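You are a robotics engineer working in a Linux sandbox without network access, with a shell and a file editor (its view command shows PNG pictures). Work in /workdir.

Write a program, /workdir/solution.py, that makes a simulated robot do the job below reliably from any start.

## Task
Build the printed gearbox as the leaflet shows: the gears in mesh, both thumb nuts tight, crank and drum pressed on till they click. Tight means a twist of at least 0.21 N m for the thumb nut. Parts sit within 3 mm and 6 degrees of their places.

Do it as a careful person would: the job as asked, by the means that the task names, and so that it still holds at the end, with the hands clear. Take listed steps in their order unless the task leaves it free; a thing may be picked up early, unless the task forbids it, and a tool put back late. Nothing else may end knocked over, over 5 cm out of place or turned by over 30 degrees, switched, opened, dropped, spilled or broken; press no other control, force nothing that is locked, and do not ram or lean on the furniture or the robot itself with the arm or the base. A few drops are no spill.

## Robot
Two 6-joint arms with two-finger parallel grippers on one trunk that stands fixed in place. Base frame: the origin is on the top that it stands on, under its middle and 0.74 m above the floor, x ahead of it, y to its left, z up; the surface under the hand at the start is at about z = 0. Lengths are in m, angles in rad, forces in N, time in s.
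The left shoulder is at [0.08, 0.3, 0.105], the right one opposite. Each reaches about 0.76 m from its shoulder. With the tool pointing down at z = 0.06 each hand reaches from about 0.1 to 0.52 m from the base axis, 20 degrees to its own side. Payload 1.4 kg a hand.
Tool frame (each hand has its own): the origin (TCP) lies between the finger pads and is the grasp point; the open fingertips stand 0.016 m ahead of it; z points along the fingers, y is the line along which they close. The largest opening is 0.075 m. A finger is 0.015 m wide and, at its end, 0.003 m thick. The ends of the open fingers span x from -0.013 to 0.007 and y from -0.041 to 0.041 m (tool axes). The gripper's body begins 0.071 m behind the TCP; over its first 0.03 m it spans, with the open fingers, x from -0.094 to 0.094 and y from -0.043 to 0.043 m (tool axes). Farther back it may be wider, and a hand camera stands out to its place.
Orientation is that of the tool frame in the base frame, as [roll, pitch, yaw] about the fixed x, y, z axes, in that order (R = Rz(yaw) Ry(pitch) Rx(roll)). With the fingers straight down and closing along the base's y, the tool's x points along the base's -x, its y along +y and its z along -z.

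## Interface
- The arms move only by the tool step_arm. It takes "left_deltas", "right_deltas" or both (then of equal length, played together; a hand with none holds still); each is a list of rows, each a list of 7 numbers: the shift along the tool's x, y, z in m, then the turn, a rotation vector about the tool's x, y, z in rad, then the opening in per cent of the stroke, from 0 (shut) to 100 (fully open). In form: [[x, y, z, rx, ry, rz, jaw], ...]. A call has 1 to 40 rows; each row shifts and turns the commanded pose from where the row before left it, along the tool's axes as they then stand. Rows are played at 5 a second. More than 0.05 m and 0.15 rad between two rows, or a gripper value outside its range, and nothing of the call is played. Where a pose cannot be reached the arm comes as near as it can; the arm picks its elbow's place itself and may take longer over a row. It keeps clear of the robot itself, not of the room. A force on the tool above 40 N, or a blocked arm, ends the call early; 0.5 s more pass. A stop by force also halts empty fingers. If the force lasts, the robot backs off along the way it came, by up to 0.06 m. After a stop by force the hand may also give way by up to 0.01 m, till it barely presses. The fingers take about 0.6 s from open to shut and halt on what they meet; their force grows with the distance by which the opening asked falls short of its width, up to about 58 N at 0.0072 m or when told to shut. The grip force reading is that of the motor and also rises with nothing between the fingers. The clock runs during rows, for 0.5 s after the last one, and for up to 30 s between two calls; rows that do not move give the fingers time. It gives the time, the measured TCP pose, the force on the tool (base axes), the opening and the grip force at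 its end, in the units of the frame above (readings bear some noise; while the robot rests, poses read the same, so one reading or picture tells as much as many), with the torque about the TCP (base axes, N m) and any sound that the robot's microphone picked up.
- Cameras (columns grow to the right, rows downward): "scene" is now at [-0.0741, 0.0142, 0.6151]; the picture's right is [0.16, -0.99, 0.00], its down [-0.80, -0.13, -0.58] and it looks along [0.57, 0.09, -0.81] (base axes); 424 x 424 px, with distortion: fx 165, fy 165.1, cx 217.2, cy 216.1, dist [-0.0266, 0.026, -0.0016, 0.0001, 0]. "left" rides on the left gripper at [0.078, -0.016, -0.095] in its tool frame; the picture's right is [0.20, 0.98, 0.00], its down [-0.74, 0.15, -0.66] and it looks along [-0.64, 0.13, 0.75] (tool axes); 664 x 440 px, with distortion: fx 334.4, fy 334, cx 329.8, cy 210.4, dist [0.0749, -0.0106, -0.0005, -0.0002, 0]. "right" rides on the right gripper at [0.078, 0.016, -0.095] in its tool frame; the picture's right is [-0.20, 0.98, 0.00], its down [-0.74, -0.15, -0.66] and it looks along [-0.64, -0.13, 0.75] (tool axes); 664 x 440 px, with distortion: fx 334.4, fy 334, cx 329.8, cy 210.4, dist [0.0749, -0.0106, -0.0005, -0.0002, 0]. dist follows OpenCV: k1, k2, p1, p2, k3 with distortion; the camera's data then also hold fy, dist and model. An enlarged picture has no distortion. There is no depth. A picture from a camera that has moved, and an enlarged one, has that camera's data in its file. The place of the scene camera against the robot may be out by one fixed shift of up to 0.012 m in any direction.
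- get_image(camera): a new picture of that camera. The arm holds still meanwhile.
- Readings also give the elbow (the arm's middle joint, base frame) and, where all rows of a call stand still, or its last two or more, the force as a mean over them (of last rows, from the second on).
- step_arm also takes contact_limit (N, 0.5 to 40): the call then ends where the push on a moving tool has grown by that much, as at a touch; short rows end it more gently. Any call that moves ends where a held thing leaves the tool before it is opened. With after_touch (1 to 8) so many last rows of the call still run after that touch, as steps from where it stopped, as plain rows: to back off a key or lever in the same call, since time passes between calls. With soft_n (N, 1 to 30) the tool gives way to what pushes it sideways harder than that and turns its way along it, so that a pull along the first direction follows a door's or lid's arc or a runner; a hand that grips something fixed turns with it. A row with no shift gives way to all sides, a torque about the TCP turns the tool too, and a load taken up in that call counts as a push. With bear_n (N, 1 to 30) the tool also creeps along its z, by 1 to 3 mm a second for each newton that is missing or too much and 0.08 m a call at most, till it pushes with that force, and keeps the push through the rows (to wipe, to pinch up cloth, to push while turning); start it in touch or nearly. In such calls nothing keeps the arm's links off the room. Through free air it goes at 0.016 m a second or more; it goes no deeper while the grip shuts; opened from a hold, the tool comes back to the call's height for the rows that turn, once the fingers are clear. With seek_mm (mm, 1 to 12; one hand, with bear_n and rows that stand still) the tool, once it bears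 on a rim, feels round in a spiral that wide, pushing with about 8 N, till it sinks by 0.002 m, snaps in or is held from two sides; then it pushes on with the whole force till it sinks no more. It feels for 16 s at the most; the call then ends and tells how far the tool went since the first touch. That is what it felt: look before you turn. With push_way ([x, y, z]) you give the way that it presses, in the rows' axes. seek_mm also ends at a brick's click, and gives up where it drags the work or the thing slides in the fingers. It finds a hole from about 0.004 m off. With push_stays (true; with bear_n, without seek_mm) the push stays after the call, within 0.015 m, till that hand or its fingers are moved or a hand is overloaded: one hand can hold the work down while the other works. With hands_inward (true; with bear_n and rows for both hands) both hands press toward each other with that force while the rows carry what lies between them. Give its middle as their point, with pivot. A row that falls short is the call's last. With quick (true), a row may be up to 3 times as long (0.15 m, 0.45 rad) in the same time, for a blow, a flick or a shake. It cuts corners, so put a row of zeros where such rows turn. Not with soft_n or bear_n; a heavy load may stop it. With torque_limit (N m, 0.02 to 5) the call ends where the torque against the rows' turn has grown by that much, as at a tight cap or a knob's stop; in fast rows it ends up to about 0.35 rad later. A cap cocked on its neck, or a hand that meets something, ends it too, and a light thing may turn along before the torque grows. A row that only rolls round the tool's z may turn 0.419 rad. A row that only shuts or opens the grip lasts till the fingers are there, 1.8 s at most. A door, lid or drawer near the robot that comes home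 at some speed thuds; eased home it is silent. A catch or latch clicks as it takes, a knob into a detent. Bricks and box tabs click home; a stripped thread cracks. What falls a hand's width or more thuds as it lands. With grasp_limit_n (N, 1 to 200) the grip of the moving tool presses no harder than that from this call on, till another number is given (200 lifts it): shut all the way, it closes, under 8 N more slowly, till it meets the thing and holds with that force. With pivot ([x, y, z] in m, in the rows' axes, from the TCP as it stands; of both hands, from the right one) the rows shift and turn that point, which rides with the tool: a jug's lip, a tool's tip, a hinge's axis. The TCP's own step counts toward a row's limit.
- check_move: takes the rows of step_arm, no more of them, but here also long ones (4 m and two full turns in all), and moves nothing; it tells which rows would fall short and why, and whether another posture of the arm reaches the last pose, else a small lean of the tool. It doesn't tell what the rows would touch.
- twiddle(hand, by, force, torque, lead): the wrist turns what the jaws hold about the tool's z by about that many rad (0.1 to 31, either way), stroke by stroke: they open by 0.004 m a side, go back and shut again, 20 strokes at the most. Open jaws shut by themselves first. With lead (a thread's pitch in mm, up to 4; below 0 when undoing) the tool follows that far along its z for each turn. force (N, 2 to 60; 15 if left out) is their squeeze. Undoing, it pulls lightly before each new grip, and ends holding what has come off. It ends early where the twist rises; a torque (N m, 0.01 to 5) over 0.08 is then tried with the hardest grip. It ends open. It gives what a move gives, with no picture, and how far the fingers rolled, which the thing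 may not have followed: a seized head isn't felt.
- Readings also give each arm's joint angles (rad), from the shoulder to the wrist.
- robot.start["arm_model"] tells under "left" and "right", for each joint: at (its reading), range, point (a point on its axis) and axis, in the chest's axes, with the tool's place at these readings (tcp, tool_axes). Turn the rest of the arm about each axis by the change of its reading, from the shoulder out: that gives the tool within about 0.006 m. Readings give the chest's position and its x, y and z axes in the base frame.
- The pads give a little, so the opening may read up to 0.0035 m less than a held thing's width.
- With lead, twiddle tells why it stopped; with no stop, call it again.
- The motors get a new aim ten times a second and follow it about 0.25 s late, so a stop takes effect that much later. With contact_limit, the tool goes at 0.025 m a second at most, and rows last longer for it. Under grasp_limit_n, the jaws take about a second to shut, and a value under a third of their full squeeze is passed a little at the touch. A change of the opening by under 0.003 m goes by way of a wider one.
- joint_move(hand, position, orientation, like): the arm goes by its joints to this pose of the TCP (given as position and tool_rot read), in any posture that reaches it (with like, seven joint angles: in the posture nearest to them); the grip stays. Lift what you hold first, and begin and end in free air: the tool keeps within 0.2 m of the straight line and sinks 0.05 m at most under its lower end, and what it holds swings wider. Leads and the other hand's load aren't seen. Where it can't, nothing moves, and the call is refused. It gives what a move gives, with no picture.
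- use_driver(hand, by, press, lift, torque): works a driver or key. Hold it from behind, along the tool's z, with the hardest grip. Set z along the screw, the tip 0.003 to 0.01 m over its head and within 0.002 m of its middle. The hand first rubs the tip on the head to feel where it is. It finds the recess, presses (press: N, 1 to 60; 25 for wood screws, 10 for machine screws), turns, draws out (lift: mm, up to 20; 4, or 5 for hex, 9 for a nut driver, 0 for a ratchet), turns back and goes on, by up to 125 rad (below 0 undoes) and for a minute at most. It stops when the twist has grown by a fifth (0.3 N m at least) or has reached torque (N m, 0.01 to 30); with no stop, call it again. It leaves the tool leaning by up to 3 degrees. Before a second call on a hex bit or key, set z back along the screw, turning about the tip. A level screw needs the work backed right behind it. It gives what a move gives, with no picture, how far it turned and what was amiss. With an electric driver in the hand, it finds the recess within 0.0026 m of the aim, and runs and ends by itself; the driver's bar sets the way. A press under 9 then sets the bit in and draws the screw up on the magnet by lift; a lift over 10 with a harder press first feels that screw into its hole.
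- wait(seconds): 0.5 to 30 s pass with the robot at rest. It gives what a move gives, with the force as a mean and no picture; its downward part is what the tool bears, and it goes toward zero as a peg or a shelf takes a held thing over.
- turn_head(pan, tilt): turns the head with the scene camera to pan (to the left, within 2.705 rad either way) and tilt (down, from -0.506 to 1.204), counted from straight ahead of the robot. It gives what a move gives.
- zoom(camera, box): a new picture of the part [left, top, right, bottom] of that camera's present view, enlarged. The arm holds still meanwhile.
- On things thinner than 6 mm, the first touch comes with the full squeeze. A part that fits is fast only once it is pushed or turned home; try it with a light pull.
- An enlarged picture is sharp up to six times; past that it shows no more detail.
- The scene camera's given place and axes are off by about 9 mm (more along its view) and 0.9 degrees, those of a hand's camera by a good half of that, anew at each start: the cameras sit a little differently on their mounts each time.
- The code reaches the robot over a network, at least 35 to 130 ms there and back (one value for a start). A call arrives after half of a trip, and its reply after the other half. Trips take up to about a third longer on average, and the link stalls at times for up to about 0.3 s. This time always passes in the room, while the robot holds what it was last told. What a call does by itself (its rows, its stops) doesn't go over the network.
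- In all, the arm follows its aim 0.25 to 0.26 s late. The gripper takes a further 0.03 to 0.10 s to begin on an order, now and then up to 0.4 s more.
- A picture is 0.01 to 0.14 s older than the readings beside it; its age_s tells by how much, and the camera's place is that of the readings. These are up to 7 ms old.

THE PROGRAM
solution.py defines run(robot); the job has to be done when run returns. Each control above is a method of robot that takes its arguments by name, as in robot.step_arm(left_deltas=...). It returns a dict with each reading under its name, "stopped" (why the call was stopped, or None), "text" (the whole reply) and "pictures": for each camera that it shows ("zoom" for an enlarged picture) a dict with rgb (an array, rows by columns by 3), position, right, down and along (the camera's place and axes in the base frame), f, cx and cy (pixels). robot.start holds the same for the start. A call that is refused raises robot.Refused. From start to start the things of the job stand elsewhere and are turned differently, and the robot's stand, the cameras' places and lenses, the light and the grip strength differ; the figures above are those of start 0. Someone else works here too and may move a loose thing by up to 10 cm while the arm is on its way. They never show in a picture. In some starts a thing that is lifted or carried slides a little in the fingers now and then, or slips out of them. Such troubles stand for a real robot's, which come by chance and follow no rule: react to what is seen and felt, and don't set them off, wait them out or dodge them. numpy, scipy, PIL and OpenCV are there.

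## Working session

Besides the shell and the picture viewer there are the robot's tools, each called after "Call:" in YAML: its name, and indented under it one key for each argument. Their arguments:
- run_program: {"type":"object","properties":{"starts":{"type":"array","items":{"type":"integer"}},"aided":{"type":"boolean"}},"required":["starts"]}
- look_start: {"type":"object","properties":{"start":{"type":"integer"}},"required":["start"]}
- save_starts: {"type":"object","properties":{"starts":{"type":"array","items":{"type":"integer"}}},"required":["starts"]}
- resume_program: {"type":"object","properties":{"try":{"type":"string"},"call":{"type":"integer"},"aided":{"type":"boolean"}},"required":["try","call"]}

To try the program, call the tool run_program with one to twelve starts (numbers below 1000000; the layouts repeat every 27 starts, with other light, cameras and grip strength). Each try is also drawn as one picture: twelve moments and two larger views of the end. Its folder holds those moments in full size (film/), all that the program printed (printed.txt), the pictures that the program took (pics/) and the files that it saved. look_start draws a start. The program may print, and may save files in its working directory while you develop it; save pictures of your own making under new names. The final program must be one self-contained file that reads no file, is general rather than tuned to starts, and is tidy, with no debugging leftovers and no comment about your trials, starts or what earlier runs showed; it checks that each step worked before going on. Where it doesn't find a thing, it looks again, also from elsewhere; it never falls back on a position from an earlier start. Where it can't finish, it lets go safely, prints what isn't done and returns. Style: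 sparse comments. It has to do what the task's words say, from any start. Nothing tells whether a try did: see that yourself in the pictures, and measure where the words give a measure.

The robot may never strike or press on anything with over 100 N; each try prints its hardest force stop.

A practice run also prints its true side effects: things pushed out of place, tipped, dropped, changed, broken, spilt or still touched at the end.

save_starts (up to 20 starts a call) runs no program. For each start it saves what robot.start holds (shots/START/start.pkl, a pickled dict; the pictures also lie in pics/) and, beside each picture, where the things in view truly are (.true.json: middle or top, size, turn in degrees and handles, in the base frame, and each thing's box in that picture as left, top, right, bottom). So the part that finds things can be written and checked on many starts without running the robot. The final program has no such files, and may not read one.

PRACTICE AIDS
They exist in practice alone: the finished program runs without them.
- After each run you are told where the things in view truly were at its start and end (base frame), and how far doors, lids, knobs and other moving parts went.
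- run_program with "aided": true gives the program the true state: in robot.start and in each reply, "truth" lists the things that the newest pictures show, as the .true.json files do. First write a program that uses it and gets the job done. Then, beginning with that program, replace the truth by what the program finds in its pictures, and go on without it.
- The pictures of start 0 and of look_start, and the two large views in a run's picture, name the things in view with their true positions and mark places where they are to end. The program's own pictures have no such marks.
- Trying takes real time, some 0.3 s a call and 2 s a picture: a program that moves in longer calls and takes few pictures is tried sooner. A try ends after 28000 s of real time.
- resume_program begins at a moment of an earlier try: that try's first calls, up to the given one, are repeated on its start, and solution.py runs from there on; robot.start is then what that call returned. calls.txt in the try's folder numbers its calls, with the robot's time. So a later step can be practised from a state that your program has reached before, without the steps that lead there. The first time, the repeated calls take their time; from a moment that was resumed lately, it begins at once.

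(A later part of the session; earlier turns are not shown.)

```bash
cd /workdir && sed -n '/^\[407 /,/^\[600 /p' runs/034_start41/log.txt | grep -v -e '  travel' -e stroke -e '  base' -e '  lower' -e 'torque grew' | cut -c1-190 | head -40; echo; grep -B4 -A8 'passed its limit' runs/034_start30/log.txt | cut -c1-220 | head -24
```

```text
[407 567s]   sight thumb nut score 0.92 share 0.86 moved [ 2.4  0.8 12.4] (362.1 -243.7 12.4 yaw 174.8 lean 179.8) truth [ 364. -253.    7.] err [-1.9  9.3 -1.6] yaw 16.0 tilt 180
[407 567s] TROUBLE NoWay('the thumb nut has been moved') 
[407 567s] STEP thumb nut threaded 1 right cost 0.80 tilt 0.00 (196.1 -138.1 0.0 yaw -3.7 lean 0.0)
[411 573s]   sight thumb nut score 0.93 share 0.87 moved [ 6.7 -0.5  0.7] (202.8 -138.6 0.7 yaw -0.6 lean 0.1) truth [ 209. -146.    7.] err [-6.2  7.4  0.7] yaw -85.0 tilt 0
[414 576s]   sight thumb nut score 0.94 share 0.83 moved [ 0.7 -0.7  0.1] (203.4 -139.5 0.7 yaw -1.0 lean 0.0) truth [ 209. -146.    7.] err [-5.6  6.5  0.7] yaw -85.0 tilt 0
[415 579s]   grasp miss [0.1 0.6 1.6]
[416 580s]   gap 26.50 of 28
[420 584s]   held thumb nut share 0.76 n 160 support 0.27 moved [-0.2 -0.   0.3 -0.4 -0.2  0.5] lean 0.31 truth [ 316. -138.   85.] err [-5.3  8.3 -0.8] yaw -84.0 tilt 0
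[428 594s]   over [-0.1 -0.3  6.9] aim [0. 0. 0.] 0.00
[429 594s]   true truth [ 315. -141.   75.] err [-5.6  9.7 -0.1] yaw -84.0 tilt 0 truth [312. -32.  33.] err [-8.1  7.3  0.4] yaw 82.0 tilt 0
[433 599s]   over [ 0.2 -0.1  6.8] aim [0.5 0.5 0. ] 0.00
[440 608s]   over [0.6 4.1 8.8] aim [0.  1.5 0. ] 0.00
[444 613s]   over [-0.2  0.9  8.1] aim [-0.5  1.   0. ] 0.00
[449 618s]   seated thumb nut share 0.76 n 163 off [-0.1 -0.1  0.  -0.1  0.7  0.6] yawsd 0.25 truth [ 315. -139.   68.] err [-5.   8.2 -0.1] yaw -84.0 tilt 0
[449 618s] TIGHTEN threaded 1 right cost 2.59 arc 132 tilt 0.00
[543 871s]   snug 2202 [-0.15, 0.26, 0.43, 0.48]
[544 873s]    < step_arm {} None right hand out of reach, approached as far as the arm can: row 1 (row 1: the arm can't take that pose from this posture; short by 0.0 m and 0.07 rad)
[548 875s]   seated thumb nut share 0.73 n 162 off [-0.1 -0.1 -5.2 -0.1 -0.5 -0.8] yawsd 0.26 truth [ 315. -139.   61.] err [-5.2  8.8  0.1] yaw -106.0 tilt 0
[548 875s] STEP thumb nut threaded 2 right cost 14.43 tilt 24.00 (362.1 -243.7 12.4 yaw 174.8 lean 179.8)
[552 880s]   sight thumb nut score 0.93 share 0.89 moved [-0.8 -0.4  0.4] (361.3 -244.1 12.8 yaw 175.0 lean 179.3) truth [ 364. -253.    7.] err [-2.8  8.9 -1.2] yaw 16.0 tilt 180
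[555 882s]   sight thumb nut score 0.94 share 0.89 moved [-0.1 -0.5  0.2] (361.2 -244.5 13.0 yaw 174.9 lean 179.2) truth [ 364. -253.    7.] err [-2.9  8.4 -1. ] yaw 16.0 tilt 180
[556 885s]   grasp miss [0.7 0.1 0.2]
[557 886s]   gap 26.60 of 28
[558 887s] SET DOWN thumb nut (160.0 -0.0 14.0 yaw -96.9 lean 180.0) cost 36.76 tool tilt 24.78
[560 916s]    < step_arm {} stopped in row 10 (right hand): the held thing left the tool; the commanded pose is now the measured one heard: thud
[560 916s] TROUBLE Stopped('stopped in row 10 (right hand): the held thing left the tool; the commanded pose is now the measured one') 
[575 921s]   stock winding drum 0.94 (163.0 160.7 0.0 yaw 4.5 lean 0.0) truth [186. 141.   9.] err [-23.   19.7   0. ] yaw -171.0 tilt 0
[575 921s]   stock thumb nut 0.92 (345.5 -236.1 0.0 yaw 11.5 lean 0.0) truth [ 348. -242.    7.] err [-2.5  5.9  0. ] yaw -31.0 tilt 0
[575 921s]   stock crank 0.89 (324.8 388.7 0.0 yaw -35.4 lean 0.0) truth [354. 347.  15.] err [-19.3  34.8   0. ] yaw -36.0 tilt 0
[575 921s] STEP thumb nut threaded 2 right cost 1.35 tilt 0.00 (345.5 -236.1 0.0 yaw 11.5 lean 0.0)
[579 930s]   sight thumb nut score 0.93 share 0.84 moved [-0.7  3.3 17.2] (344.8 -232.8 17.2 yaw 174.1 lean 179.9) truth [ 348. -242.    7.] err [-3.2  9.2  3.2] yaw -31.0 tilt 0
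[579 930s] TROUBLE NoWay('the thumb nut has been moved') 
[579 930s] STEP thumb nut threaded 2 right cost 14.38 tilt 24.00 (344.8 -232.8 17.2 yaw 174.1 lean 179.9)
[583 935s]   sight thumb nut score 0.94 share 0.86 moved [ -0.7  -1.2 -18. ] (344.1 -234.0 -0.8 yaw -6.2 lean 0.6) truth [ 348. -242.    7.] err [-3.8  8.1 -0.8] yaw -31.0 tilt 0
[583 935s] TROUBLE NoWay('the thumb nut has been moved') 
[583 935s] STEP thumb nut threaded 2 right cost 1.40 tilt -10.00 (344.3 -233.9 -0.6 yaw -6.2 lean 0.0)
[587 940s]   sight thumb nut score 0.89 share 0.85 moved [-0.4  0.5 18.3] (343.9 -233.4 17.7 yaw 173.8 lean 179.9) truth [ 348. -242.    7.] err [-4.1  8.5  3.7] yaw -31.0 tilt 0
[587 940s] TROUBLE NoWay('the thumb nut has been moved') 
[587 940s] STEP thumb nut threaded 2 right cost 14.58 tilt 24.00 (343.9 -233.4 17.7 yaw 173.8 lean 179.9)
[591 946s]   sight thumb nut score 0.96 share 0.81 moved [  1.   -0.8 -18.1] (345.0 -234.2 -0.4 yaw -6.4 lean 0.3) truth [ 348. -242.    7.] err [-3.   7.8 -0.4] yaw -31.0 tilt 0

[455 740s]   stroke 1512 Tz 0.08 F [ 0.4 -0.7  5.2] miss [0.2 2.2 2.2] gap 26.80
[459 758s]   stroke 1728 Tz 0.08 F [-3.3  0.3  5.4] miss [0.2 1.1 1.6] gap 26.90
[463 776s]   stroke 1944 Tz 0.07 F [ 2.3 -2.1  4.7] miss [-0.2 -0.2  1.6] gap 26.20
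[467 796s]   stroke 2160 Tz 0.11 F [ 3.7 -0.1  7.6] miss [-0.4 -0.5  1.8] gap 26.30
[471 806s]    < step_arm {'torque_limit': 0.24} stopped in row 3 (left hand): the force on the tool passed its limit at 40 N (the readings are from after the stop); the commanded pose is now the measured one 
[479 816s]   snug 2184 [0.06, 0.05, 0.04, 0.04, 0.05, 0.06, 0.03, 0.05]
[479 816s]   stroke 2184 Tz 0.05 F [ 0.3  4.  17.2] miss [-0.4 -0.8  2.9] gap 0.00
[483 823s]    < step_arm {'torque_limit': 0.29} stopped in row 7 (left hand): the torque grew by the amount asked; the commanded pose is now the measured one 
[485 826s]   snug 2226 [0.34, 0.51]
[486 828s]    < step_arm {} None left hand out of reach, approached as far as the arm can: row 1 (row 1: the arm can't take that pose from this posture; short by 0.0 m and 0.07 rad)
[489 830s]   base left sigma [0.4 0.4 0.5 1.9 2.  1.4] share 0.80 support 0.44 n 105 miss [-0.2 -0.4 -0.  -2.7 -0.3 -1.2]
[490 830s]   seated thumb nut share 0.66 n 188 off [0.  0.4 1.9 2.  0.1 0.6] yawsd 0.27 truth [306. 265.  61.] err [-0.7  5.8 -1.8] yaw 61.0 tilt 0
[490 830s] STEP thumb nut threaded 2 left cost 0.73 tilt 0.00 (185.1 52.0 0.0 yaw 0.5 lean 0.0)
```

```bash
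cd /workdir
ls runs/033_start0/snap | tail -32 | tr '\n' ' '; ls runs/033_start0/raw | tail -40 | tr '\n' ' '
```

```text
785_search.jpg 790_search.jpg 807_search.jpg 810_search.jpg 815_search.jpg 832_search.jpg 835_search.jpg 840_search.jpg 843_search.jpg 847_search.jpg 852_search.jpg 857_search.jpg 862_search.jpg 867_search.jpg 884_search.jpg 887_search.jpg 892_search.jpg 895_search.jpg 899_search.jpg 904_search.jpg 909_search.jpg 914_search.jpg 919_search.jpg 922_search.jpg 927_output_gear.jpg 929_output_gear.jpg 953_search.jpg 956_search.jpg 961_search.jpg 983_search.jpg 986_search.jpg 991_search.jpg 884.pkl 887.pkl 892.pkl 895.pkl 899.pkl 904.pkl 909.pkl 914.pkl 919.pkl 922.pkl 927.pkl 929.pkl 941.pkl 942.pkl 943.pkl 944.pkl 945.pkl 946.pkl 947.pkl 948.pkl 949.pkl 950.pkl 953.pkl 956.pkl 961.pkl 966.pkl 971.pkl 972.pkl 973.pkl 974.pkl 975.pkl 976.pkl 977.pkl 978.pkl 979.pkl 980.pkl 983.pkl 986.pkl 991.pkl 996.pkl 
```

```bash
cd /workdir && ls && wc -l src/*
```

```text
build.py
dev
montage.py
pics
runs
shots
solution.py
src
start0
  164 src/a_geom.py
  296 src/b_vision.py
   82 src/c_parts.py
  292 src/d_arm.py
  129 src/e_find.py
   96 src/f_room.py
  194 src/g_motion.py
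  177 src/h_stock.py
  156 src/i_job.py
  238 src/j_build.py
 1824 total
```

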